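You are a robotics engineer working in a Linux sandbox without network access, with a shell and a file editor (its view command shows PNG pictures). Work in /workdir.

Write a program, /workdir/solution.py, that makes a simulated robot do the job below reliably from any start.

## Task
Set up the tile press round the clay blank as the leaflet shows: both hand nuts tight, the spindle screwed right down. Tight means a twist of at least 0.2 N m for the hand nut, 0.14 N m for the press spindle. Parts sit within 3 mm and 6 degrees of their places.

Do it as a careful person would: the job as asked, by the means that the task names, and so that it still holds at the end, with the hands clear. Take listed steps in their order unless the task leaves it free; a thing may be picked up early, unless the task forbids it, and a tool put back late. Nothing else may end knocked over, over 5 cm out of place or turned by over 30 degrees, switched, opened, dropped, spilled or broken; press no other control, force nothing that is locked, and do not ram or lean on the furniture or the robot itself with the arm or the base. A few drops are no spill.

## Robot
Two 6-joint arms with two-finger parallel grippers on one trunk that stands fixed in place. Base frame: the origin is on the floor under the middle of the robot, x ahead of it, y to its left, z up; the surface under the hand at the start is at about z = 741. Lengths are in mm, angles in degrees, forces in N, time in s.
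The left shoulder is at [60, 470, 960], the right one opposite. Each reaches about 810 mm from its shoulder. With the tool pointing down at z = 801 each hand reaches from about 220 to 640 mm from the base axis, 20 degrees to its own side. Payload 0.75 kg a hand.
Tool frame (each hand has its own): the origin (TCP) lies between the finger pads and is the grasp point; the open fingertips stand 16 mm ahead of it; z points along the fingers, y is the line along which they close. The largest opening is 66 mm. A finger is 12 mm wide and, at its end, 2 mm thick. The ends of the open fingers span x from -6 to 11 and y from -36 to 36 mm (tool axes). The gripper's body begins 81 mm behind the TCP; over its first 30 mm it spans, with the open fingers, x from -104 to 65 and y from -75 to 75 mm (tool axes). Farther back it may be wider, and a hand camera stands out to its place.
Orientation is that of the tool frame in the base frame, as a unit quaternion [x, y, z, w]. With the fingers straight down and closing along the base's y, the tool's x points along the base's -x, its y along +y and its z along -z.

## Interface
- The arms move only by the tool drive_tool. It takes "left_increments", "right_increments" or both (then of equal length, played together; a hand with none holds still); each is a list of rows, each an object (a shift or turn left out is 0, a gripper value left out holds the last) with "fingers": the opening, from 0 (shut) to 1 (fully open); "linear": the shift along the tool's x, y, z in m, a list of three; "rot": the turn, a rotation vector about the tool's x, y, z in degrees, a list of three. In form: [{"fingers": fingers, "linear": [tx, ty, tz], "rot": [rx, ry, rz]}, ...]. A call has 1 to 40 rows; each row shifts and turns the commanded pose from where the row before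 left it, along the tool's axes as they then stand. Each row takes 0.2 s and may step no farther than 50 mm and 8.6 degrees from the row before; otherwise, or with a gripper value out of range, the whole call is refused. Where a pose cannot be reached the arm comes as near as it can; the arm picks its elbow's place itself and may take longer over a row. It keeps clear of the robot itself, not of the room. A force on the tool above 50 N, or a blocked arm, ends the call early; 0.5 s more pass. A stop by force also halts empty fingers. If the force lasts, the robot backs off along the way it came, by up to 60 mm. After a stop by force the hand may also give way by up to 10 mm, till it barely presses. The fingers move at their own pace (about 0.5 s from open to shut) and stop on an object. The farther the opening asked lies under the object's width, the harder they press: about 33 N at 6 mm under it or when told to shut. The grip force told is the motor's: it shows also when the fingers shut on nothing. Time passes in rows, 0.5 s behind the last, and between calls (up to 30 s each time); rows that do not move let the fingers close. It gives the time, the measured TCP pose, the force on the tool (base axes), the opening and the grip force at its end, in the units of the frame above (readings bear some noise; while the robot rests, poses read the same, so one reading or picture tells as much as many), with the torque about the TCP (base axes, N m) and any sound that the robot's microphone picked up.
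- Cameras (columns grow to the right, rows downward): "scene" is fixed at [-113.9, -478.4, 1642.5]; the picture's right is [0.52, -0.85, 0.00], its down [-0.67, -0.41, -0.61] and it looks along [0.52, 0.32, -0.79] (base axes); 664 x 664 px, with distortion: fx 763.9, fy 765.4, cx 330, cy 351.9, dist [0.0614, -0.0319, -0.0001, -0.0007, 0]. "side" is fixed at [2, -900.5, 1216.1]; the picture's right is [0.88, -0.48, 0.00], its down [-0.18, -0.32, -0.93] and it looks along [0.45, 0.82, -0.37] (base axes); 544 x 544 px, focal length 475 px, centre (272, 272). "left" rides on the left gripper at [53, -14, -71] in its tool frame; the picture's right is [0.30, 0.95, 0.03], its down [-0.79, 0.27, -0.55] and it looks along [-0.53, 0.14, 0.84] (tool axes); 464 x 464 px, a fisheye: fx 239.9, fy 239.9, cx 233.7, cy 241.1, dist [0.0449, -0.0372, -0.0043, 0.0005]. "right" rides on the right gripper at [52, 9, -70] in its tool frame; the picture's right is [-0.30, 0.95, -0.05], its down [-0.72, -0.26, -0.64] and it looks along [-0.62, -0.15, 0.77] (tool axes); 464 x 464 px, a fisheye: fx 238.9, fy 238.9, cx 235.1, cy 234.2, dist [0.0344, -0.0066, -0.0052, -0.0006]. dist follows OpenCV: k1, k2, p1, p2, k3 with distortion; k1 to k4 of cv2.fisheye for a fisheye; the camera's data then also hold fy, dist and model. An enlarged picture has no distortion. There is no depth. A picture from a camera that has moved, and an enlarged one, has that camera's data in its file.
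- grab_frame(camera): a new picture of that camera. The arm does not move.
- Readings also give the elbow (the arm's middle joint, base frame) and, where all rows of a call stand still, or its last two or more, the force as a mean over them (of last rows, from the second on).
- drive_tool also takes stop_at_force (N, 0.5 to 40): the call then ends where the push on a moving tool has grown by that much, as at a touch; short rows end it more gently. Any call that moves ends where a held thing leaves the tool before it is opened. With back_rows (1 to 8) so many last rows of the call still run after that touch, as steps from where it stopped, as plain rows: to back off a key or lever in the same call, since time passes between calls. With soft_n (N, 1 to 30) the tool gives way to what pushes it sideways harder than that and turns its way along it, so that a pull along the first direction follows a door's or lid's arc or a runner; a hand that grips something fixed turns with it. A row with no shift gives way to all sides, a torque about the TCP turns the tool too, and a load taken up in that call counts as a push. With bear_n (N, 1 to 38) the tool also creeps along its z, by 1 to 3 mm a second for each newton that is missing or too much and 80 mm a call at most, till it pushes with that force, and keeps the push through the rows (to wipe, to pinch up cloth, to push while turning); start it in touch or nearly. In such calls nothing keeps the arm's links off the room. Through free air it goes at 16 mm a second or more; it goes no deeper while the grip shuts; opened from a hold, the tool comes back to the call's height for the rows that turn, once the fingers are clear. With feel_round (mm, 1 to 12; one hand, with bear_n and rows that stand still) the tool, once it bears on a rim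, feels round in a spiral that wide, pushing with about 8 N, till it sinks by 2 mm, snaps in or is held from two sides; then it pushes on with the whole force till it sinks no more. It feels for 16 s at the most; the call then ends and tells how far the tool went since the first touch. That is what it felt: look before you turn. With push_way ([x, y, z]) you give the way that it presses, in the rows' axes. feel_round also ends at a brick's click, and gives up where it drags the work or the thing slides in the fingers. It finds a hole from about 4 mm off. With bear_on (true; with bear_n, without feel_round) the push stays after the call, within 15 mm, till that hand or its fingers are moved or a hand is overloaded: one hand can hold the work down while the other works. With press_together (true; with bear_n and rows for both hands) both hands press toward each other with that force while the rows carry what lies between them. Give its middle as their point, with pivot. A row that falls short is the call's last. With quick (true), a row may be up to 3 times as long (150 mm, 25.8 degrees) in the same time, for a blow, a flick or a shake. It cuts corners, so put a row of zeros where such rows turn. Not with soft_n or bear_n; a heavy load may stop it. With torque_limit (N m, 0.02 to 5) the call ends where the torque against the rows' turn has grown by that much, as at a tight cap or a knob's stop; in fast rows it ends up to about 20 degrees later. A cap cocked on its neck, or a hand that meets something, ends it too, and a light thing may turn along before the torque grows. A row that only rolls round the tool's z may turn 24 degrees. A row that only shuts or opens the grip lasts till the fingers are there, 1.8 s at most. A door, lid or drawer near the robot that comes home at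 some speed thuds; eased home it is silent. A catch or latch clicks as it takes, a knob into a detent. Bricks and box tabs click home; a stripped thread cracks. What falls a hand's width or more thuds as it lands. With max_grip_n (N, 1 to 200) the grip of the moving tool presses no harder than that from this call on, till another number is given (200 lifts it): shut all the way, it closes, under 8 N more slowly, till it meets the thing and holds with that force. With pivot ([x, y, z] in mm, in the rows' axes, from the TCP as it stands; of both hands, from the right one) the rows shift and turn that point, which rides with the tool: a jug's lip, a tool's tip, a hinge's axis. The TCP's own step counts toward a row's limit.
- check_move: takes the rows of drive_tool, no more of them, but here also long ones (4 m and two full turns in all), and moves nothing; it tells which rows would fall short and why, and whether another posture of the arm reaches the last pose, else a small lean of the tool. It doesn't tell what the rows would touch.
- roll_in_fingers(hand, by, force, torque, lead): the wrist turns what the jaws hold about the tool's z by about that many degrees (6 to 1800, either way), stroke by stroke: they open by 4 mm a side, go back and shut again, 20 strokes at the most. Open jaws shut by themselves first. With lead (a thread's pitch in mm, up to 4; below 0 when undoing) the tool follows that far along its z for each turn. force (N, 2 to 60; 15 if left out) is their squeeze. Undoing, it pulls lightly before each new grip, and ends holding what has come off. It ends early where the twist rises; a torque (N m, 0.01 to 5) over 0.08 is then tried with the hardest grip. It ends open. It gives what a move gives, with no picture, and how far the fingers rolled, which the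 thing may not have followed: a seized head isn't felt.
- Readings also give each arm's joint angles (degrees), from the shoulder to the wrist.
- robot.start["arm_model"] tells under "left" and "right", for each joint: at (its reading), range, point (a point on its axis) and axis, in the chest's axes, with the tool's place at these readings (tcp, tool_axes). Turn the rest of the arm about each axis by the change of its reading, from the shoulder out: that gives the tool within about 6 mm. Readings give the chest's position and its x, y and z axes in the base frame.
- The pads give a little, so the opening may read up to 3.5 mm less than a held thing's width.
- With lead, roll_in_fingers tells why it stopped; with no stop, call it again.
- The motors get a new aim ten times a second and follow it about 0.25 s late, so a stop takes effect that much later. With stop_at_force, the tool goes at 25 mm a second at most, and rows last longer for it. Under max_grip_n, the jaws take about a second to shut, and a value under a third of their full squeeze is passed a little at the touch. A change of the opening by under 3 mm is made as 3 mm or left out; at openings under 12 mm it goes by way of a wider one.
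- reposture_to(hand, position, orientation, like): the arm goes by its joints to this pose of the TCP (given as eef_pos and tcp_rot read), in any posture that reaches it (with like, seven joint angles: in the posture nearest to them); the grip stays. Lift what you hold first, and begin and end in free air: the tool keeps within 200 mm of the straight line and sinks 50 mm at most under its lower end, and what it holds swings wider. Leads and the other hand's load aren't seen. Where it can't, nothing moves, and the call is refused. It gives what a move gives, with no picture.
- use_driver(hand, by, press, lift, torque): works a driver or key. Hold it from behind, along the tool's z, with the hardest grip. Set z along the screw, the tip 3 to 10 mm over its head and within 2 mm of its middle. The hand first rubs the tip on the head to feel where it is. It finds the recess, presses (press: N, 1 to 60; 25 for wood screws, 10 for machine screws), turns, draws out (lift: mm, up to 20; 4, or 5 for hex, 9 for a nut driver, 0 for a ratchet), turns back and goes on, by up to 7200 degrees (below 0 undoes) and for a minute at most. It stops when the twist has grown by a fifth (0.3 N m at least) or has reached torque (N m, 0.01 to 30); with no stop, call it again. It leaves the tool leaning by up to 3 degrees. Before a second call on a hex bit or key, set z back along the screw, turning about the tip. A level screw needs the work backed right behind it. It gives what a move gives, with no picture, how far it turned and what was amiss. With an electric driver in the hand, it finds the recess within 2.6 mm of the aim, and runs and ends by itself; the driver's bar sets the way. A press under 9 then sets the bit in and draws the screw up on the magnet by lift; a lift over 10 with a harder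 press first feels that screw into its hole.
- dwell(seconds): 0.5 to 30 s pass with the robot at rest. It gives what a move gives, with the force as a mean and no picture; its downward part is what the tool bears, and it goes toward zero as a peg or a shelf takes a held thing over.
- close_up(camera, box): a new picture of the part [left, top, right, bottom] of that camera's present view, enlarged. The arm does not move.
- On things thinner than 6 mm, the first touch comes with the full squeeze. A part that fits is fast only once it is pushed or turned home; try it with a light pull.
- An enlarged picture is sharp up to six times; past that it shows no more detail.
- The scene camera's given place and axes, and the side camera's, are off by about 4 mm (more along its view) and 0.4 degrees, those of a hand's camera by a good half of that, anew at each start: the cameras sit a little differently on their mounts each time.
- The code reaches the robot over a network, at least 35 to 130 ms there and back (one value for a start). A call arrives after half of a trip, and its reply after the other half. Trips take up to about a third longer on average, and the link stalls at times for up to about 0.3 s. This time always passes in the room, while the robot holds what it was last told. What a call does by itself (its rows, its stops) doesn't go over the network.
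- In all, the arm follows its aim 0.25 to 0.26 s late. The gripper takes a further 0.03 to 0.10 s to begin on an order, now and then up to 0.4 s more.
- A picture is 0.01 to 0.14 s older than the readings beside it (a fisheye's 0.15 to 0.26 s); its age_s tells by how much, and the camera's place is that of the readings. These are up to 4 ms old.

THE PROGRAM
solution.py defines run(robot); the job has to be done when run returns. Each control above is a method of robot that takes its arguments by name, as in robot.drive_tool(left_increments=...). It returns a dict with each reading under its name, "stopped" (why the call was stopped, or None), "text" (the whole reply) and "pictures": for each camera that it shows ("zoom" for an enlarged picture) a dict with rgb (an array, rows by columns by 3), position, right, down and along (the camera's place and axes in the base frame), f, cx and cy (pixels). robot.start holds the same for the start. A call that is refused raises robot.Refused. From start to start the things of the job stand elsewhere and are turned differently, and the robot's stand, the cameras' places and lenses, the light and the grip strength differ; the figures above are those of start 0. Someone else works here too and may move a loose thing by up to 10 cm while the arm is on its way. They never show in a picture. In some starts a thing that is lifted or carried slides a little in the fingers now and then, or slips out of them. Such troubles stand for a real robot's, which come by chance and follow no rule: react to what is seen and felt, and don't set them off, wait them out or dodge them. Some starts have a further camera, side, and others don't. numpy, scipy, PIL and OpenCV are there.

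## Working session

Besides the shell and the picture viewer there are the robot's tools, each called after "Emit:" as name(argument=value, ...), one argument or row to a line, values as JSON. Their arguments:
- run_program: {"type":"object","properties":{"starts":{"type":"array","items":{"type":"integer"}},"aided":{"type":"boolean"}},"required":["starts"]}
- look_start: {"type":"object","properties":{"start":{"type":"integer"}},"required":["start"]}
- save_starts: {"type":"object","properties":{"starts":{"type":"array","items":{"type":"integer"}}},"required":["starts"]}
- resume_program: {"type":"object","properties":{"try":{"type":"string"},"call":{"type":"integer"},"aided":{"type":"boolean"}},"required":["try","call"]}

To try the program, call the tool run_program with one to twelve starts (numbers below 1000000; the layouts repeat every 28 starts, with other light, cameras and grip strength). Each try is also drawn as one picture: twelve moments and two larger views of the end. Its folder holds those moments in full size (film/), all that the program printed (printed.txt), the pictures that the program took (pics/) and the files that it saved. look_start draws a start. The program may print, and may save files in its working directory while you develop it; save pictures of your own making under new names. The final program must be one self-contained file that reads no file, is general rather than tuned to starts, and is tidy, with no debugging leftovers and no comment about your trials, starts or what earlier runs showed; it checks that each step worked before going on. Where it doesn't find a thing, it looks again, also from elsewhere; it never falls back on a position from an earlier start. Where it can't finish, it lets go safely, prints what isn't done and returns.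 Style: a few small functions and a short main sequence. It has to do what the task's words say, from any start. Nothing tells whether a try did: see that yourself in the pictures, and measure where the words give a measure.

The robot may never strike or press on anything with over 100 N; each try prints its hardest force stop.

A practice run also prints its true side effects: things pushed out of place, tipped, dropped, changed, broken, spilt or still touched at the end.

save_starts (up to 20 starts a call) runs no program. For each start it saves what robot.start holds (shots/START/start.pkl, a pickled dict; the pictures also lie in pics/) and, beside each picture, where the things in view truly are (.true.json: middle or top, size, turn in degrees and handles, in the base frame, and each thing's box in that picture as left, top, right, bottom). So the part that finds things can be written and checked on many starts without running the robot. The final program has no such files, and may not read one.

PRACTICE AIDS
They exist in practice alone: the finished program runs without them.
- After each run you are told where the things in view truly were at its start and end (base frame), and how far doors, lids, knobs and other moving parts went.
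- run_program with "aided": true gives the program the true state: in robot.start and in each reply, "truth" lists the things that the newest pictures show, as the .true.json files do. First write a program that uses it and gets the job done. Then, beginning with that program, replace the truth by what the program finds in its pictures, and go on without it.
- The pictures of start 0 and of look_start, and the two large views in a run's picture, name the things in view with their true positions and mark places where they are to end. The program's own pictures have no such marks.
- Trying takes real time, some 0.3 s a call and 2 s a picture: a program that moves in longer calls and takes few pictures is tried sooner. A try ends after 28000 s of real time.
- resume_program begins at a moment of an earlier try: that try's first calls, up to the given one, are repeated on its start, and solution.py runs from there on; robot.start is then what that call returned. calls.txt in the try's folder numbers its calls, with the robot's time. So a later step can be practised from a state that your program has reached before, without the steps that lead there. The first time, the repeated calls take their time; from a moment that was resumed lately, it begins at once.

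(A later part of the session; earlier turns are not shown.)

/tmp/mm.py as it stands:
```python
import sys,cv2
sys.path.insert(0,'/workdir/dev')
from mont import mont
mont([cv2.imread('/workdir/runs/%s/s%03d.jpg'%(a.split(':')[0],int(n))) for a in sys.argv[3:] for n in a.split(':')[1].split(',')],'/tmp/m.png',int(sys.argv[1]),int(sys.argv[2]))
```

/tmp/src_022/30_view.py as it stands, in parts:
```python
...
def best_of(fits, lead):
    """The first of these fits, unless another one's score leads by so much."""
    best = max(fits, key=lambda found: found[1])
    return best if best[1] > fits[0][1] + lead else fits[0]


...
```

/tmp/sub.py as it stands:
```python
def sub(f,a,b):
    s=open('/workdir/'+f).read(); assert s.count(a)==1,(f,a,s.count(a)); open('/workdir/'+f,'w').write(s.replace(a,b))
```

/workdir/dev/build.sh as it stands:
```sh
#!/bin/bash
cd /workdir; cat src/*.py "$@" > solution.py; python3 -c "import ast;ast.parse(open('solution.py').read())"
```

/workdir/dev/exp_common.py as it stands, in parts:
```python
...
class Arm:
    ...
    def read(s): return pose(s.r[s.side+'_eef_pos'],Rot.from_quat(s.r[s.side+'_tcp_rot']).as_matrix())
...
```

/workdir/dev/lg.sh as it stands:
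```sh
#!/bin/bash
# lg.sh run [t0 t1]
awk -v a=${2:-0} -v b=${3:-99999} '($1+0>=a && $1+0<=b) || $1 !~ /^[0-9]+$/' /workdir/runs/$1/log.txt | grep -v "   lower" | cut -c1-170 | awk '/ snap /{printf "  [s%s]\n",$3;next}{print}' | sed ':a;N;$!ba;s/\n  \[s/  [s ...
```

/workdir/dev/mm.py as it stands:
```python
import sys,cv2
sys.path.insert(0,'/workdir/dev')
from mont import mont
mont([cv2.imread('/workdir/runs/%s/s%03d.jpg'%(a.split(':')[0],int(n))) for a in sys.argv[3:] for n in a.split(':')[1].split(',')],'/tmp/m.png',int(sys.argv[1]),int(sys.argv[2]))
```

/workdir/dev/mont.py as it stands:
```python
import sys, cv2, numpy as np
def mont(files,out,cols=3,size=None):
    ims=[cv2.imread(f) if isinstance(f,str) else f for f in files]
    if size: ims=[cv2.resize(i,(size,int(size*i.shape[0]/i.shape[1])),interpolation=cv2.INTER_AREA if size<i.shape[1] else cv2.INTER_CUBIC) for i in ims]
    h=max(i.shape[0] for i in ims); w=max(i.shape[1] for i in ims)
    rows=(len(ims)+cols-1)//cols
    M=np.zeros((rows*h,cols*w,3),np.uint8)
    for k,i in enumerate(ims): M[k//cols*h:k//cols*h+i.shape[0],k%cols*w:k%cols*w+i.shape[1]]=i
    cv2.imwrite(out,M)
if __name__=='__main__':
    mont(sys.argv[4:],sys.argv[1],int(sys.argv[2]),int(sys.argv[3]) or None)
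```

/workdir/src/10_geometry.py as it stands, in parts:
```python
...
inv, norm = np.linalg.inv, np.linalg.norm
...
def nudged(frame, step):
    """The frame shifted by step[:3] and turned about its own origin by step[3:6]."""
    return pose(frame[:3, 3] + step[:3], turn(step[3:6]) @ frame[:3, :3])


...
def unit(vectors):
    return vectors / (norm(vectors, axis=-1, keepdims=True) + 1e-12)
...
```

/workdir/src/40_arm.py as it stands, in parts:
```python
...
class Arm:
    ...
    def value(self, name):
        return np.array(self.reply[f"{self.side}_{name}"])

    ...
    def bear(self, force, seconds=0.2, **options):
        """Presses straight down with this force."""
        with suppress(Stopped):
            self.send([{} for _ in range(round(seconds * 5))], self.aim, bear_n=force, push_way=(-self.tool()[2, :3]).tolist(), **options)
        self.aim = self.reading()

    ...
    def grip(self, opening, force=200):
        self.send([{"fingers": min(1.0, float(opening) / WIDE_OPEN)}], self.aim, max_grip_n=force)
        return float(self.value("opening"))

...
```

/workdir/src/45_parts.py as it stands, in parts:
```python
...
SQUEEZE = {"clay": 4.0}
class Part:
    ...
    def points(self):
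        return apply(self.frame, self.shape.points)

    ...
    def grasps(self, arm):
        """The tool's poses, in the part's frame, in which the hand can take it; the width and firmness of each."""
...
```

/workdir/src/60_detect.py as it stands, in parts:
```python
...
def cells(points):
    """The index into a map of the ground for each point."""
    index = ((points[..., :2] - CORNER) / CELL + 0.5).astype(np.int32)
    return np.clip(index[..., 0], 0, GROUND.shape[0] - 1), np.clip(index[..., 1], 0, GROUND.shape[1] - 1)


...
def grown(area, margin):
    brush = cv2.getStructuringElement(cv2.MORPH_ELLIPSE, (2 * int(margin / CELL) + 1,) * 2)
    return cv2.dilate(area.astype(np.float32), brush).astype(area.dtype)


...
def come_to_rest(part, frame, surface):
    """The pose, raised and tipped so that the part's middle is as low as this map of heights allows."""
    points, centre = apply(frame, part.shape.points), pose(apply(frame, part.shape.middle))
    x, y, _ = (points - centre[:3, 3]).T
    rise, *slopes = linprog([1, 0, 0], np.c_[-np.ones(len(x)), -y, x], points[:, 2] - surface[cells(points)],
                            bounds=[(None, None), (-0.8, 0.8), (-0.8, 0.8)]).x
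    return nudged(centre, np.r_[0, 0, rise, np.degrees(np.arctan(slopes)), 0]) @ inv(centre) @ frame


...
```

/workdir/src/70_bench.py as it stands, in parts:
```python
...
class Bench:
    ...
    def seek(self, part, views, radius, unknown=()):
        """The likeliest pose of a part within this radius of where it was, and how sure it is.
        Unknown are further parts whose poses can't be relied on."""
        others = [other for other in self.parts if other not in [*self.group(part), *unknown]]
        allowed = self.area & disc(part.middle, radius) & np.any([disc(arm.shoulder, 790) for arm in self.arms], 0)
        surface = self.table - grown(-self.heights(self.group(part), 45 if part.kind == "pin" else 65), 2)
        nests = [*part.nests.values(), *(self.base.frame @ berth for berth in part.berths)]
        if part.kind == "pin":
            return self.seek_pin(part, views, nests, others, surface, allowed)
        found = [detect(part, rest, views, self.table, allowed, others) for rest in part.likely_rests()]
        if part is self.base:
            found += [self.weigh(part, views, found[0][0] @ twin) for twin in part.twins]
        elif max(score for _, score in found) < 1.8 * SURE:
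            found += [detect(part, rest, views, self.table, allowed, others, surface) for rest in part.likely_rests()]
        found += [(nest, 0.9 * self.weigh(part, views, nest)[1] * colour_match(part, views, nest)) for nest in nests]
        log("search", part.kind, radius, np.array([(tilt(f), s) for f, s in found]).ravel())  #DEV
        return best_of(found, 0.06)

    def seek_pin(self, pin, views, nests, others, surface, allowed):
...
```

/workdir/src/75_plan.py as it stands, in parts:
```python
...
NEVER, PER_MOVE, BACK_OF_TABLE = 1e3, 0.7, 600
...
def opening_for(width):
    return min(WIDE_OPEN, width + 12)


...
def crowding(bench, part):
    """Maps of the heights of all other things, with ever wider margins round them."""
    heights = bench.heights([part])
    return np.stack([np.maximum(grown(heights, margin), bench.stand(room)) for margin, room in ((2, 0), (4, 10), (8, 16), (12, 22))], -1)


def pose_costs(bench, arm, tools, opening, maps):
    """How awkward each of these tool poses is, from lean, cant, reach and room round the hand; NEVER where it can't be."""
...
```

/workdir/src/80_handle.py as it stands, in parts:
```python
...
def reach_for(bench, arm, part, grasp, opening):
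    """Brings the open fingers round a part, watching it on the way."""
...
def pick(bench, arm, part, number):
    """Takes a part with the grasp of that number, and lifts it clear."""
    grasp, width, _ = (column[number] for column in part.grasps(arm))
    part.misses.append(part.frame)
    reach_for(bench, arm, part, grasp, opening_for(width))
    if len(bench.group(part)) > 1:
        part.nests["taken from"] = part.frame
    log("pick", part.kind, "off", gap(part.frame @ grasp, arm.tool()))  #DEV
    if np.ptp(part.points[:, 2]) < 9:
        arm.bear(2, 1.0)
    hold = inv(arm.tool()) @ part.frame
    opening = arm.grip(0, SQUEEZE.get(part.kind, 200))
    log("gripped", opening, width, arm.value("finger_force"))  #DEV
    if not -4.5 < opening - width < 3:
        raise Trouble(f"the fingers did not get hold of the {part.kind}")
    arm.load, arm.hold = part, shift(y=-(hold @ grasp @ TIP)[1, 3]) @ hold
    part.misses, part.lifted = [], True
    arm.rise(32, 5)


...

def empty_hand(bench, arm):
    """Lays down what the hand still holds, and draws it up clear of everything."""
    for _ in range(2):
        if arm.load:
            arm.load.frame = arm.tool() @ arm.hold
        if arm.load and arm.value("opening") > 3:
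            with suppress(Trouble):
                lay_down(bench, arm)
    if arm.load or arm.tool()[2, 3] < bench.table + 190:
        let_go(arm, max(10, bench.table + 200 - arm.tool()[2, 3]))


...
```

View /tmp/m.png

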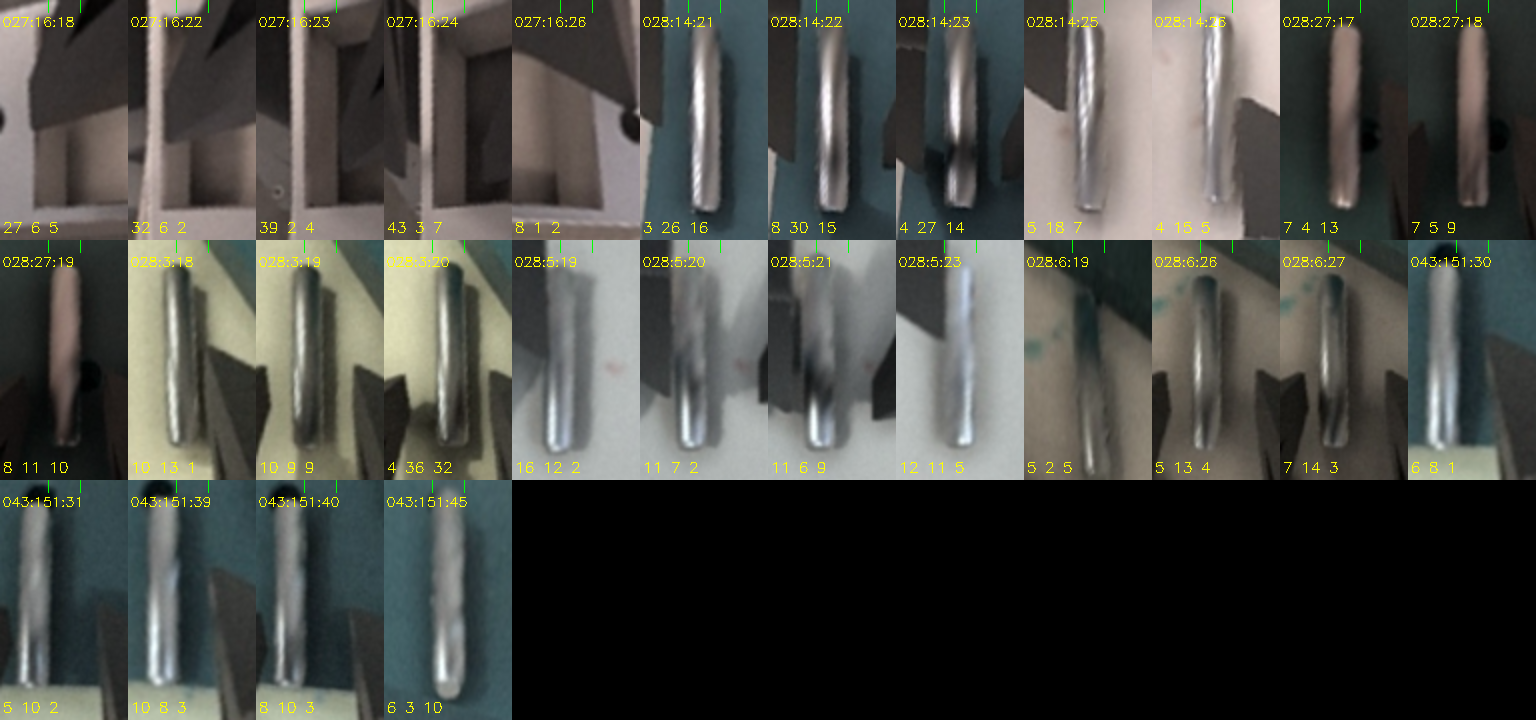

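```bash
cd /workdir && python3 - <<'E'
exec(open('dev/sub.py').read())
sub('src/60_detect.py','''    return nudged(centre, np.r_[0, 0, rise, np.degrees(np.arctan(slopes)), 0]) @ inv(centre) @ frame''',
'''    tipping = unit(np.array(slopes)) * np.degrees(np.arctan(norm(slopes)))
    return nudged(centre, np.r_[0, 0, rise, tipping, 0]) @ inv(centre) @ frame''')
sub('src/80_handle.py','''    """Takes a part with the grasp of that number, and lifts it clear."""
    grasp, width, _ = (column[number] for column in part.grasps(arm))
    part.misses.append(part.frame)
    reach_for(bench, arm, part, grasp, opening_for(width))
''','''    """Takes a part with the grasp of that number, and lifts it clear.
    A lying pin is hard to tell from its shadow, so the fingers open wider for it if they have room."""
    grasp, width, _ = (column[number] for column in part.grasps(arm))
    low, wider = np.ptp(part.points[:, 2]) < 9, opening_for(width + 12)
    roomy = low and pose_costs(bench, arm, (part.frame @ grasp)[None], wider, crowding(bench, part))[0] < NEVER
    part.misses.append(part.frame)
    reach_for(bench, arm, part, grasp, wider if roomy else opening_for(width))
''')
sub('src/80_handle.py','''    if np.ptp(part.points[:, 2]) < 9:
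        arm.bear(2, 1.0)''','''    if low:
        arm.bear(2, 1.0)''')
sub('src/80_handle.py','''def empty_hand(bench, arm):''','''def still_holds(arm):
    """Whether the fingers, told to shut, still meet their load."""
    before = float(arm.value("opening"))
    return before > 3 and arm.grip(0, SQUEEZE.get(arm.load.kind, 200)) > before - 3


def empty_hand(bench, arm):''')
sub('src/80_handle.py','''        if arm.load and arm.value("opening") > 3:''','''        if arm.load and still_holds(arm):''')
sub('src/70_bench.py','''        return best_of(found, 0.06)
''','''        cluttered = grown(self.clutter, 10) > 0
        return best_of([(frame, score * (0.8 if cluttered[cells(frame[:3, 3])] else 1)) for frame, score in found], 0.06)
''')
E
python3 dev/t_one.py 043_start148:540 043_start151:270 043_start151:370 041_start127:0 039_start106:0 2>&1 | grep -v neighbour | cut -c1-200
```

```text
== 043_start148:540 clay 2 []
 search clay 170 [ 0.01  0.3  89.95  0.58  0.53  0.27 91.99  0.37  0.24  0.07]
     -> [386. 487. 758.] -110 90 0.46 9s
== 043_start151:270 pin 2 []
 search pin 2 [ 0.19  0.    0.13  0.   35.97  0.16  0.16  0.27 91.51  0.9  90.   -0.01 90.    0.11 92.22  0.17 90.    0.01]
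     -> [501. 261. 774.] 50 92 0.9 3s
== 043_start151:370 pin 2 []
 search base 110 [0.08 0.38 0.19 0.68 0.17 0.55]
 search pin 2 [ 0.2   0.35  0.13  0.   35.82  0.11  0.11  0.36 93.04  0.85 93.04  0.15 90.   -0.07 90.    0.07 90.    0.08]
     -> [509. 256. 773.] 40 93 0.72 4s
== 041_start127:0 base 2 []
 search base 170 [0.14 0.4  0.64 0.65 0.64 0.65]
     -> [ 573. -119.  786.] 109 1 0.65 2s
== 039_start106:0 pin 2 [([293.0, 312.0, 761.0], 85.0, 0), ([409.0, 221.0, 770.0], 23.0, 38)]
 search pin 2 [ 0.15  0.15  0.25  0.   36.13  0.57  0.04  0.34 90.    0.18 90.    0.15 90.    0.03 90.    0.02 90.    0.05]
     -> [411. 214. 773.] 6 36 0.57 3s
```

```bash
cd /workdir && dev/build.sh dev/hooks.py && wc -l solution.py && df -h /workdir | tail -1
```

```text
1941 solution.py
/dev/vda        252G   14G   68G  17% /
```

Emit:
run_program(
  starts=[152,153,154,155,156,157,158,159,160],
)

```text
start 152: the program ran to its end; ended at 1268 s after 764 calls; force stops 0; side effects: none; picture: runs/044_start152/film.png
truly, at the start (base frame, mm): press base middle [509.0, -152.0, 803.0], turned -98.0 degrees; guide pin middle [427.0, 129.0, 771.0], turned 76.0 degrees; guide pin middle [446.0, 97.0, 771.0], turned 146.0 degrees; flower die middle [569.0, 37.0, 751.0], turned 97.0 degrees; tile mould middle [542.0, 252.0, 754.0], turned -26.0 degrees; clay blank middle [328.0, -385.0, 750.0], turned -25.0 degrees; square punch middle [421.0, -348.0, 758.0], turned -171.0 degrees; press crossbar middle [360.0, -145.0, 754.0], turned -97.0 degrees; hand nut middle [368.0, -284.0, 752.0], turned -108.0 degrees; hand nut middle [394.0, 261.0, 752.0], turned -168.0 degrees; press spindle middle [705.0, -325.0, 760.0], turned -100.0 degrees; pin holder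 middle [436.0, 113.0, 754.0], turned -60.0 degrees; spindle holder middle [579.0, -348.0, 763.0], turned -147.0 degrees; leaflet middle [776.0, 21.0, 876.0], turned -82.0 degrees
truly, at the end (base frame, mm): press base middle [449.0, -276.0, 803.0], turned -107.0 degrees; guide pin middle [440.0, -310.0, 774.0], turned -29.0 degrees; guide pin middle [460.0, -242.0, 774.0], turned -171.0 degrees; flower die middle [450.0, -277.0, 771.0], turned 73.0 degrees; tile mould middle [450.0, -276.0, 783.0], turned 74.0 degrees; clay blank middle [449.0, -277.0, 783.0], turned 73.0 degrees; square punch middle [451.0, -276.0, 801.0], turned -17.0 degrees; press crossbar middle [450.0, -276.0, 844.0], turned 73.0 degrees; hand nut middle [429.0, -343.0, 858.0], turned -105.0 degrees; hand nut middle [469.0, -209.0, 858.0], turned 164.0 degrees; press spindle middle [450.0, -276.0, 852.0], turned 173.0 degrees; folded orange t-shirt middle [519.0, 493.0, 774.0]; folded orange t-shirt middle [514.0, 486.0, 754.0]
Trying again, as the mould is not where it was.
The press is set up.

start 153: the program ran to its end; ended at 2021 s after 1108 calls; force stops 0; side effects: none; picture: runs/044_start153/film.png
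truly, at the start (base frame, mm): press base middle [565.0, -1.0, 791.0], turned 37.0 degrees; guide pin middle [379.0, 175.0, 757.0], turned 62.0 degrees; guide pin middle [375.0, 137.0, 757.0], turned 70.0 degrees; flower die middle [527.0, 120.0, 736.0], turned 76.0 degrees; tile mould middle [574.0, 243.0, 740.0], turned -127.0 degrees; clay blank middle [525.0, -271.0, 736.0], turned -32.0 degrees; square punch middle [376.0, -273.0, 744.0], turned -43.0 degrees; press crossbar middle [385.0, -17.0, 739.0], turned -82.0 degrees; hand nut middle [419.0, 257.0, 738.0], turned -71.0 degrees; hand nut middle [443.0, -227.0, 738.0], turned -45.0 degrees; press spindle middle [706.0, -183.0, 746.0], turned 94.0 degrees; pin holder middle [377.0, 156.0, 740.0], turned -96.0 degrees; spindle holder middle [614.0, -259.0, 750.0], turned -73.0 degrees
truly, at the end (base frame, mm): press base middle [502.0, 250.0, 791.0], turned 65.0 degrees; guide pin middle [487.0, 217.0, 760.0], turned 103.0 degrees; guide pin middle [518.0, 284.0, 760.0], turned -68.0 degrees; flower die middle [502.0, 251.0, 758.0], turned 65.0 degrees; tile mould middle [502.0, 250.0, 770.0], turned 66.0 degrees; clay blank middle [502.0, 251.0, 769.0], turned -25.0 degrees; square punch middle [503.0, 249.0, 788.0], turned 156.0 degrees; press crossbar middle [503.0, 250.0, 833.0], turned -115.0 degrees; hand nut middle [533.0, 316.0, 847.0], turned 157.0 degrees; hand nut middle [472.0, 184.0, 847.0], turned 106.0 degrees; press spindle middle [503.0, 250.0, 841.0], turned 125.0 degrees; folded orange t-shirt middle [422.0, 478.0, 760.0]; folded orange t-shirt middle [419.0, 470.0, 740.0]
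Trying again, as the left arm was stopped: stopped in row 7 (left hand): the held thing left the tool; the commanded pose is now the measured one.
Trying again, as the spindle has been moved.
Trying again, as the spindle has been moved.
Trying again, as the spindle did not stay where it was laid.
The press is set up.

start 154: the program ran to its end; ended at 949 s after 599 calls; force stops 0; side effects: none; picture: runs/044_start154/film.png
truly, at the start (base frame, mm): press base middle [404.0, -15.0, 799.0], turned -99.0 degrees; guide pin middle [291.0, 74.0, 765.0], turned 19.0 degrees; guide pin middle [271.0, 39.0, 765.0], turned 174.0 degrees; flower die middle [490.0, 148.0, 744.0], turned 132.0 degrees; tile mould middle [552.0, 53.0, 747.0], turned 27.0 degrees; clay blank middle [324.0, 270.0, 743.0], turned -73.0 degrees; square punch middle [417.0, -202.0, 751.0], turned 165.0 degrees; press crossbar middle [259.0, -121.0, 747.0], turned -98.0 degrees; hand nut middle [350.0, -268.0, 745.0], turned 84.0 degrees; hand nut middle [216.0, -330.0, 745.0], turned -144.0 degrees; press spindle middle [525.0, -265.0, 753.0], turned 105.0 degrees; pin holder middle [281.0, 57.0, 747.0], turned -120.0 degrees; spindle holder middle [444.0, -320.0, 757.0], turned -121.0 degrees; leaflet middle [768.0, -3.0, 874.0], turned -98.0 degrees
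truly, at the end (base frame, mm): press base middle [373.0, -20.0, 799.0], turned -104.0 degrees; guide pin middle [382.0, 16.0, 768.0], turned 9.0 degrees; guide pin middle [364.0, -57.0, 768.0], turned -23.0 degrees; flower die middle [373.0, -21.0, 766.0], turned -104.0 degrees; tile mould middle [374.0, -20.0, 778.0], turned 76.0 degrees; clay blank middle [374.0, -20.0, 777.0], turned -17.0 degrees; square punch middle [374.0, -19.0, 797.0], turned 166.0 degrees; press crossbar middle [373.0, -19.0, 843.0], turned 77.0 degrees; hand nut middle [355.0, -92.0, 857.0], turned 130.0 degrees; hand nut middle [390.0, 52.0, 857.0], turned 130.0 degrees; press spindle middle [373.0, -19.0, 851.0], turned 25.0 degrees; folded orange t-shirt middle [483.0, 498.0, 767.0]; folded orange t-shirt middle [481.0, 490.0, 747.0]; spindle holder middle [444.0, -320.0, 757.0], turned -121.0 degrees
The press is set up.

start 155: the program ran to its end; ended at 1222 s after 748 calls; force stops 0; side effects: none; picture: runs/044_start155/film.png
truly, at the start (base frame, mm): press base middle [575.0, -120.0, 804.0], turned 108.0 degrees; guide pin middle [404.0, -12.0, 771.0], turned 143.0 degrees; guide pin middle [376.0, -39.0, 771.0], turned 166.0 degrees; flower die middle [413.0, -156.0, 750.0], turned 121.0 degrees; tile mould middle [528.0, 103.0, 753.0], turned 104.0 degrees; clay blank middle [415.0, 152.0, 749.0], turned 37.0 degrees; square punch middle [302.0, -317.0, 757.0], turned 62.0 degrees; press crossbar middle [304.0, 7.0, 753.0], turned 86.0 degrees; hand nut middle [388.0, -281.0, 751.0], turned -173.0 degrees; hand nut middle [320.0, -184.0, 751.0], turned -124.0 degrees; press spindle middle [658.0, -380.0, 759.0], turned -138.0 degrees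; pin holder middle [390.0, -26.0, 753.0], turned -135.0 degrees; spindle holder middle [601.0, -339.0, 778.0], turned -120.0 degrees
truly, at the end (base frame, mm): press base middle [444.0, -195.0, 804.0], turned 116.0 degrees; guide pin middle [428.0, -162.0, 774.0], turned -117.0 degrees; guide pin middle [461.0, -228.0, 774.0], turned 33.0 degrees; flower die middle [444.0, -196.0, 771.0], turned -64.0 degrees; tile mould middle [445.0, -196.0, 783.0], turned 116.0 degrees; clay blank middle [444.0, -196.0, 783.0], turned -65.0 degrees; square punch middle [444.0, -195.0, 802.0], turned -154.0 degrees; press crossbar middle [444.0, -196.0, 847.0], turned 116.0 degrees; hand nut middle [476.0, -260.0, 861.0], turned 8.0 degrees; hand nut middle [413.0, -129.0, 861.0], turned -34.0 degrees; press spindle middle [444.0, -196.0, 854.0], turned -174.0 degrees; folded orange t-shirt middle [491.0, 414.0, 773.0]; folded orange t-shirt middle [483.0, 411.0, 753.0]
Trying again, as the fingers did not get hold of the spindle.
The press is set up.

start 156: the program ran to its end; ended at 1313 s after 774 calls; force stops 0; side effects: none; picture: runs/044_start156/film.png
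truly, at the start (base frame, mm): press base middle [571.0, -123.0, 799.0], turned 16.0 degrees; guide pin middle [397.0, 25.0, 765.0], turned -57.0 degrees; guide pin middle [380.0, -10.0, 765.0], turned 168.0 degrees; flower die middle [619.0, 83.0, 744.0], turned -142.0 degrees; tile mould middle [381.0, 194.0, 747.0], turned -102.0 degrees; clay blank middle [479.0, 177.0, 743.0], turned -119.0 degrees; square punch middle [356.0, -371.0, 751.0], turned 128.0 degrees; press crossbar middle [414.0, -145.0, 747.0], turned -82.0 degrees; hand nut middle [335.0, -311.0, 746.0], turned -116.0 degrees; hand nut middle [394.0, -318.0, 746.0], turned 23.0 degrees; press spindle middle [487.0, -359.0, 753.0], turned -107.0 degrees; pin holder middle [388.0, 8.0, 747.0], turned -115.0 degrees; spindle holder middle [589.0, -380.0, 757.0], turned -39.0 degrees
truly, at the end (base frame, mm): press base middle [468.0, -199.0, 799.0], turned -29.0 degrees; guide pin middle [501.0, -217.0, 768.0], turned -152.0 degrees; guide pin middle [436.0, -182.0, 768.0], turned -107.0 degrees; flower die middle [469.0, -199.0, 766.0], turned 151.0 degrees; tile mould middle [470.0, -199.0, 778.0], turned -28.0 degrees; clay blank middle [470.0, -199.0, 777.0], turned 152.0 degrees; square punch middle [470.0, -198.0, 796.0], turned 62.0 degrees; press crossbar middle [470.0, -199.0, 842.0], turned 151.0 degrees; hand nut middle [533.0, -235.0, 856.0], turned -78.0 degrees; hand nut middle [404.0, -164.0, 856.0], turned -173.0 degrees; press spindle middle [470.0, -199.0, 850.0], turned 146.0 degrees; folded orange t-shirt middle [557.0, 443.0, 767.0]; folded orange t-shirt middle [548.0, 441.0, 747.0]
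Trying again, as the die is not where it was.
The press is set up.

start 157: the program ran to its end; ended at 1243 s after 772 calls; force stops 0; side effects: none; picture: runs/044_start157/film.png
truly, at the start (base frame, mm): press base middle [528.0, 11.0, 808.0], turned -89.0 degrees; guide pin middle [357.0, 281.0, 773.0], turned 95.0 degrees; guide pin middle [336.0, 248.0, 773.0], turned 105.0 degrees; flower die middle [477.0, 179.0, 752.0], turned -76.0 degrees; tile mould middle [616.0, 308.0, 755.0], turned 30.0 degrees; clay blank middle [404.0, -151.0, 751.0], turned 91.0 degrees; square punch middle [286.0, -223.0, 759.0], turned 94.0 degrees; press crossbar middle [357.0, 18.0, 755.0], turned -80.0 degrees; hand nut middle [313.0, -164.0, 753.0], turned -66.0 degrees; hand nut middle [426.0, 404.0, 753.0], turned -116.0 degrees; press spindle middle [458.0, -269.0, 761.0], turned -62.0 degrees; pin holder middle [346.0, 265.0, 755.0], turned -122.0 degrees; spindle holder middle [520.0, -198.0, 765.0], turned 46.0 degrees
truly, at the end (base frame, mm): press base middle [467.0, 267.0, 808.0], turned -86.0 degrees; guide pin middle [465.0, 304.0, 776.0], turned -20.0 degrees; guide pin middle [471.0, 229.0, 776.0], turned 173.0 degrees; flower die middle [469.0, 266.0, 774.0], turned 94.0 degrees; tile mould middle [468.0, 266.0, 786.0], turned -86.0 degrees; clay blank middle [469.0, 266.0, 786.0], turned 93.0 degrees; square punch middle [468.0, 267.0, 805.0], turned 94.0 degrees; press crossbar middle [468.0, 266.0, 852.0], turned -86.0 degrees; hand nut middle [462.0, 341.0, 866.0], turned 71.0 degrees; hand nut middle [473.0, 192.0, 866.0], turned 69.0 degrees; press spindle middle [468.0, 266.0, 860.0], turned 84.0 degrees; folded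 orange t-shirt middle [414.0, 606.0, 775.0]; folded orange t-shirt middle [410.0, 599.0, 755.0]; pin holder middle [344.0, 266.0, 755.0], turned -123.0 degrees
Trying again, as something has been moved where the base is to go.
Trying again, as the right arm was stopped: stopped in row 13 (right hand): the held thing left the tool; the commanded pose is now the measured one.
Trying again, as the left arm was stopped: stopped in row 7 (left hand): the held thing left the tool; the commanded pose is now the measured one.
The press is set up.

start 158: the program ran to its end; ended at 1291 s after 801 calls; force stops 0; side effects: none; picture: runs/044_start158/film.png
truly, at the start (base frame, mm): press base middle [565.0, -4.0, 796.0], turned 130.0 degrees; guide pin middle [463.0, 126.0, 763.0], turned 115.0 degrees; guide pin middle [438.0, 98.0, 763.0], turned 44.0 degrees; flower die middle [356.0, 274.0, 743.0], turned 84.0 degrees; tile mould middle [511.0, 253.0, 746.0], turned -65.0 degrees; clay blank middle [465.0, 341.0, 742.0], turned 80.0 degrees; square punch middle [337.0, 3.0, 750.0], turned 25.0 degrees; press crossbar middle [411.0, -36.0, 746.0], turned 88.0 degrees; hand nut middle [370.0, -171.0, 744.0], turned -81.0 degrees; hand nut middle [323.0, -184.0, 744.0], turned -34.0 degrees; press spindle middle [495.0, -275.0, 752.0], turned -20.0 degrees; pin holder middle [451.0, 112.0, 746.0], turned -133.0 degrees; spindle holder middle [549.0, -230.0, 770.0], turned 130.0 degrees
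truly, at the end (base frame, mm): press base middle [469.0, 326.0, 796.0], turned 111.0 degrees; guide pin middle [457.0, 359.0, 766.0], turned -123.0 degrees; guide pin middle [483.0, 292.0, 766.0], turned 77.0 degrees; flower die middle [470.0, 325.0, 764.0], turned 111.0 degrees; tile mould middle [470.0, 325.0, 775.0], turned -69.0 degrees; clay blank middle [470.0, 326.0, 775.0], turned 111.0 degrees; square punch middle [470.0, 325.0, 793.0], turned -159.0 degrees; press crossbar middle [470.0, 326.0, 837.0], turned -69.0 degrees; hand nut middle [444.0, 392.0, 851.0], turned -31.0 degrees; hand nut middle [495.0, 260.0, 851.0], turned -54.0 degrees; press spindle middle [470.0, 326.0, 845.0], turned 80.0 degrees; folded orange t-shirt middle [398.0, 581.0, 767.0]; folded orange t-shirt middle [393.0, 574.0, 747.0]
The press is set up.

start 159: the program ran to its end; ended at 996 s after 638 calls; force stops 0; side effects: none; picture: runs/044_start159/film.png
truly, at the start (base frame, mm): press base middle [430.0, -3.0, 793.0], turned -87.0 degrees; guide pin middle [381.0, 230.0, 759.0], turned 30.0 degrees; guide pin middle [390.0, 192.0, 759.0], turned -161.0 degrees; flower die middle [570.0, 61.0, 738.0], turned 3.0 degrees; tile mould middle [533.0, 188.0, 742.0], turned -48.0 degrees; clay blank middle [262.0, 156.0, 737.0], turned -65.0 degrees; square punch middle [540.0, -63.0, 746.0], turned -134.0 degrees; press crossbar middle [347.0, -69.0, 741.0], turned 96.0 degrees; hand nut middle [319.0, -207.0, 740.0], turned 14.0 degrees; hand nut middle [263.0, -190.0, 740.0], turned 16.0 degrees; press spindle middle [525.0, -292.0, 747.0], turned -172.0 degrees; spindle holder middle [561.0, -241.0, 751.0], turned -77.0 degrees; pin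 holder middle [385.0, 211.0, 742.0], turned -77.0 degrees
truly, at the end (base frame, mm): press base middle [342.0, -13.0, 793.0], turned -123.0 degrees; guide pin middle [322.0, -44.0, 762.0], turned -135.0 degrees; guide pin middle [363.0, 17.0, 762.0], turned 157.0 degrees; flower die middle [342.0, -14.0, 760.0], turned 56.0 degrees; tile mould middle [342.0, -13.0, 772.0], turned -123.0 degrees; clay blank middle [343.0, -13.0, 771.0], turned -33.0 degrees; square punch middle [342.0, -13.0, 790.0], turned 147.0 degrees; press crossbar middle [343.0, -13.0, 836.0], turned 57.0 degrees; hand nut middle [383.0, 48.0, 850.0], turned 0.0 degrees; hand nut middle [302.0, -74.0, 850.0], turned 44.0 degrees; press spindle middle [343.0, -13.0, 844.0], turned 155.0 degrees; folded orange t-shirt middle [367.0, 565.0, 761.0]; folded orange t-shirt middle [364.0, 557.0, 742.0]; pin holder middle [386.0, 213.0, 742.0], turned -75.0 degrees
The press is set up.

start 160: the program ran to its end; ended at 917 s after 585 calls; force stops 0; side effects: none; picture: runs/044_start160/film.png
truly, at the start (base frame, mm): press base middle [454.0, 22.0, 806.0], turned 118.0 degrees; guide pin middle [372.0, 314.0, 773.0], turned -133.0 degrees; guide pin middle [378.0, 277.0, 773.0], turned -178.0 degrees; flower die middle [329.0, 400.0, 753.0], turned 26.0 degrees; tile mould middle [563.0, 355.0, 756.0], turned 67.0 degrees; clay blank middle [259.0, 323.0, 752.0], turned -87.0 degrees; square punch middle [590.0, 39.0, 760.0], turned -52.0 degrees; press crossbar middle [321.0, 17.0, 756.0], turned -87.0 degrees; hand nut middle [320.0, -113.0, 755.0], turned 80.0 degrees; hand nut middle [298.0, -179.0, 755.0], turned 9.0 degrees; press spindle middle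 [409.0, -143.0, 762.0], turned -44.0 degrees; pin holder middle [375.0, 296.0, 756.0], turned -81.0 degrees; spindle holder middle [538.0, -191.0, 766.0], turned -108.0 degrees
truly, at the end (base frame, mm): press base middle [389.0, 138.0, 806.0], turned 118.0 degrees; guide pin middle [371.0, 169.0, 776.0], turned 97.0 degrees; guide pin middle [405.0, 106.0, 776.0], turned -127.0 degrees; flower die middle [388.0, 138.0, 774.0], turned -62.0 degrees; tile mould middle [388.0, 138.0, 786.0], turned 118.0 degrees; clay blank middle [388.0, 138.0, 785.0], turned -152.0 degrees; square punch middle [388.0, 137.0, 804.0], turned -150.0 degrees; press crossbar middle [387.0, 138.0, 848.0], turned 118.0 degrees; hand nut middle [355.0, 200.0, 861.0], turned -73.0 degrees; hand nut middle [422.0, 76.0, 861.0], turned 18.0 degrees; press spindle middle [387.0, 138.0, 855.0], turned 113.0 degrees; folded orange t-shirt middle [447.0, 632.0, 777.0]; folded orange t-shirt middle [446.0, 623.0, 757.0]; pin holder middle [374.0, 296.0, 756.0], turned -81.0 degrees
The press is set up.
```

View /workdir/runs/044_start158/film.png

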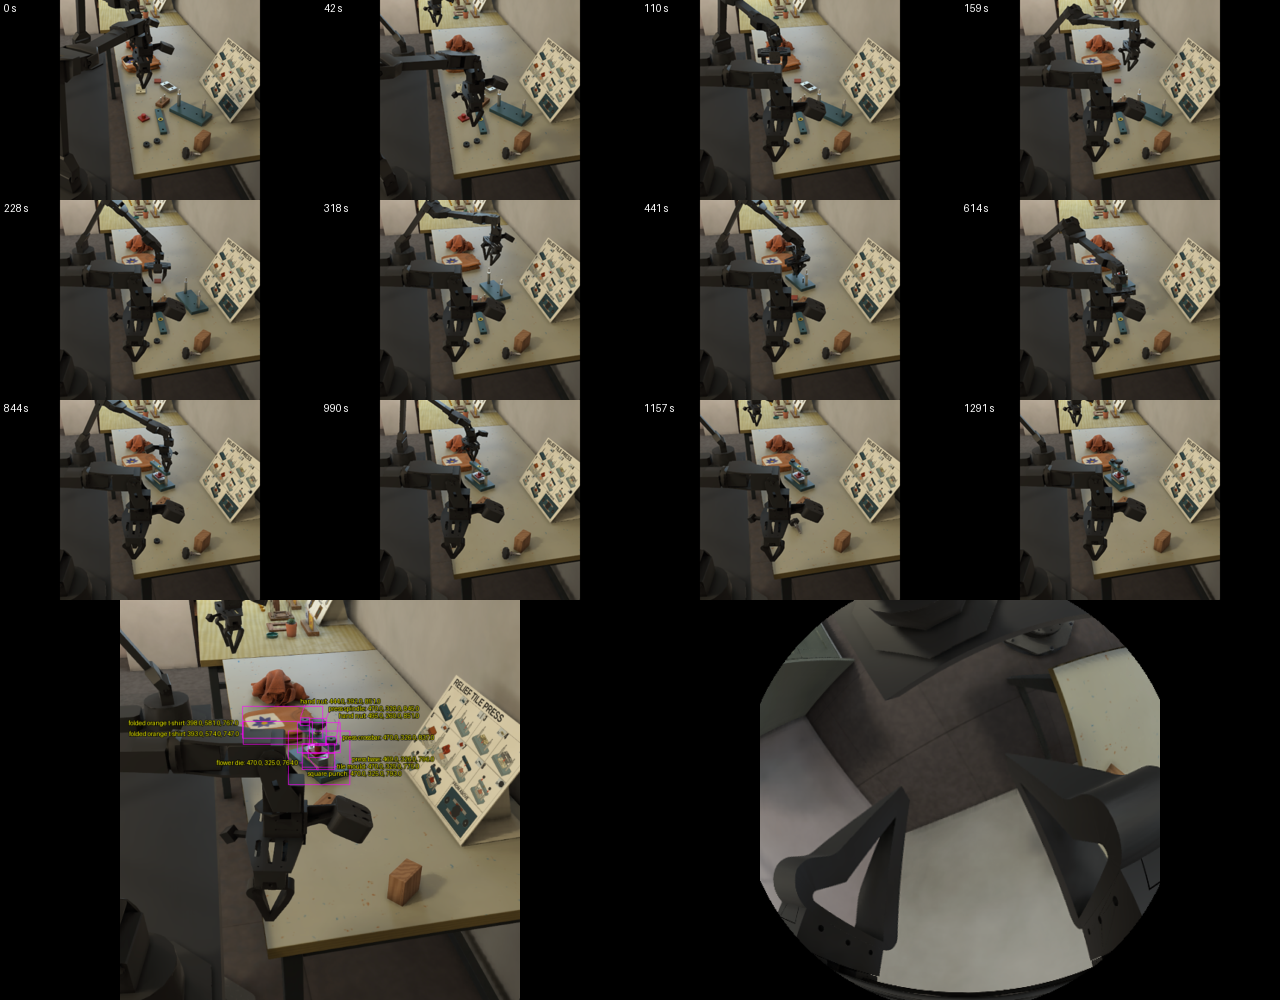

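```bash
cd /workdir && t0=$(grep "MARK step 9" runs/044_start153/log.txt | cut -d' ' -f1); dev/lg.sh 044_start153 $t0 1800 | grep -v "locate base\|knob\|stroke" | cut -c1-150 | head -50; grep -B6 "TROUBLE" runs/044_start155/log.txt | cut -c1-150
```

```text
1498 MARK step 9 spindle
1498 plan spindle 10.91 now 7.57 direct 1000.31 arm 1 via [ 380. -216.59 734.93] lean 43.22 43.21 w 10.65
1530 locate spindle 0.46 [ 0.01 -2.36 -1.02 -0.08 -0.01 1.49] [s163]
1533 locate spindle 0.5 [ 0.17 -0.03 0.79 -0.03 -0.01 -0.18] [s164]
1536 locate spindle 0.25 [ 2.06 -0.09 -0.06 0.07 0. -1.81] [s165]
1536 TROUBLE the spindle has been moved
1554 search spindle 170 [ 73.19 0.52 179.97 0.32 75.1 0.48 178.09 0.21] [s166]
1554 plan spindle 13.63 now 10.31 direct 1000.31 arm 1 via [ 370.53 -185.34 734.93] lean 44.21 44.22 w 10.65
1587 locate spindle 0.51 [ 1.88 -1.92 -0.39 0.08 0.02 -2.24] [s167]
1590 locate spindle 0.53 [-0.33 -0.1 -0.58 0.06 0. 0.55] [s168]
1598 locate spindle 0.15 [ 0.75 0.16 -0.27 -0.06 -0. -0.34] [s169]
1598 TROUBLE the spindle has been moved
1616 search spindle 170 [ 73.07 0.47 179.97 0.28 72.63 0.3 178.84 0.24]
1698 search spindle 2000 [ 73.15 0.6 179.92 0.24 75.44 0.55 179.46 0.07] [s170]
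1698 plan spindle 15.3 now 8.12 direct 1000.31 arm 1 via [ 465.87 -124.13 734.93] lean 42.63 42.57 w 46.49
1743 locate spindle 0.56 [ 0.01 0.3 -0.32 0.1 0.04 -0.16] [s171]
1747 locate spindle 0.65 [-0.4 -0.07 0.78 0.11 0.05 1.26] [s172]
1751 locate spindle 0.45 [-0.87 0.55 -0.28 0.03 0.02 1.51] [s173]
1751 pick spindle off [ 1.38 0.54 -1.36 -0.02 -0.02 1.52]
1753 gripped 44.6 46.49 32.9
1760 hold spindle 0.45 [-0.06 0.05 -0.03 -0.05 -0.29 -0.23] 0.45 [-0.06 0.05 -0.03 -0.05 -0.29 -0.23] [s174]
1767 locate spindle 0.25 [ 8.21 -2.69 -0.8 -0.06 0.05 6.97] [s175]
1767 TROUBLE the spindle did not stay where it was laid
1781 search spindle 170 [ 73.26 0.57 179.89 0.27 0.05 0.23 55.09 0.32 73. 0. 180. 0. 0. 0. 55. 0. ] [s176]
1781 plan spindle 2.06 now 0.0 direct 1000.31 arm 1 via [ 441.69 -138.29 734.93] lean 1.74 2.0 w 46.49
979    snap 139
982    lower [ 0.12  0.09  0.38 -0.07 -0.24  0.17]
983 locate spindle 0.49 [ 0.11  0.12  0.21 -0.04  0.05  0.03]
983    snap 140
983 pick spindle off [ 0.06  0.28  0.65 -0.15 -0.08  0.21]
984 gripped 16.6 10.6 33.0
984 TROUBLE the fingers did not get hold of the spindle
```

```bash
cd /workdir && python3 dev/mm.py 4 400 044_start153:164,165,168,169,173,175 044_start155:139,140
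```

```text
(no output)
```

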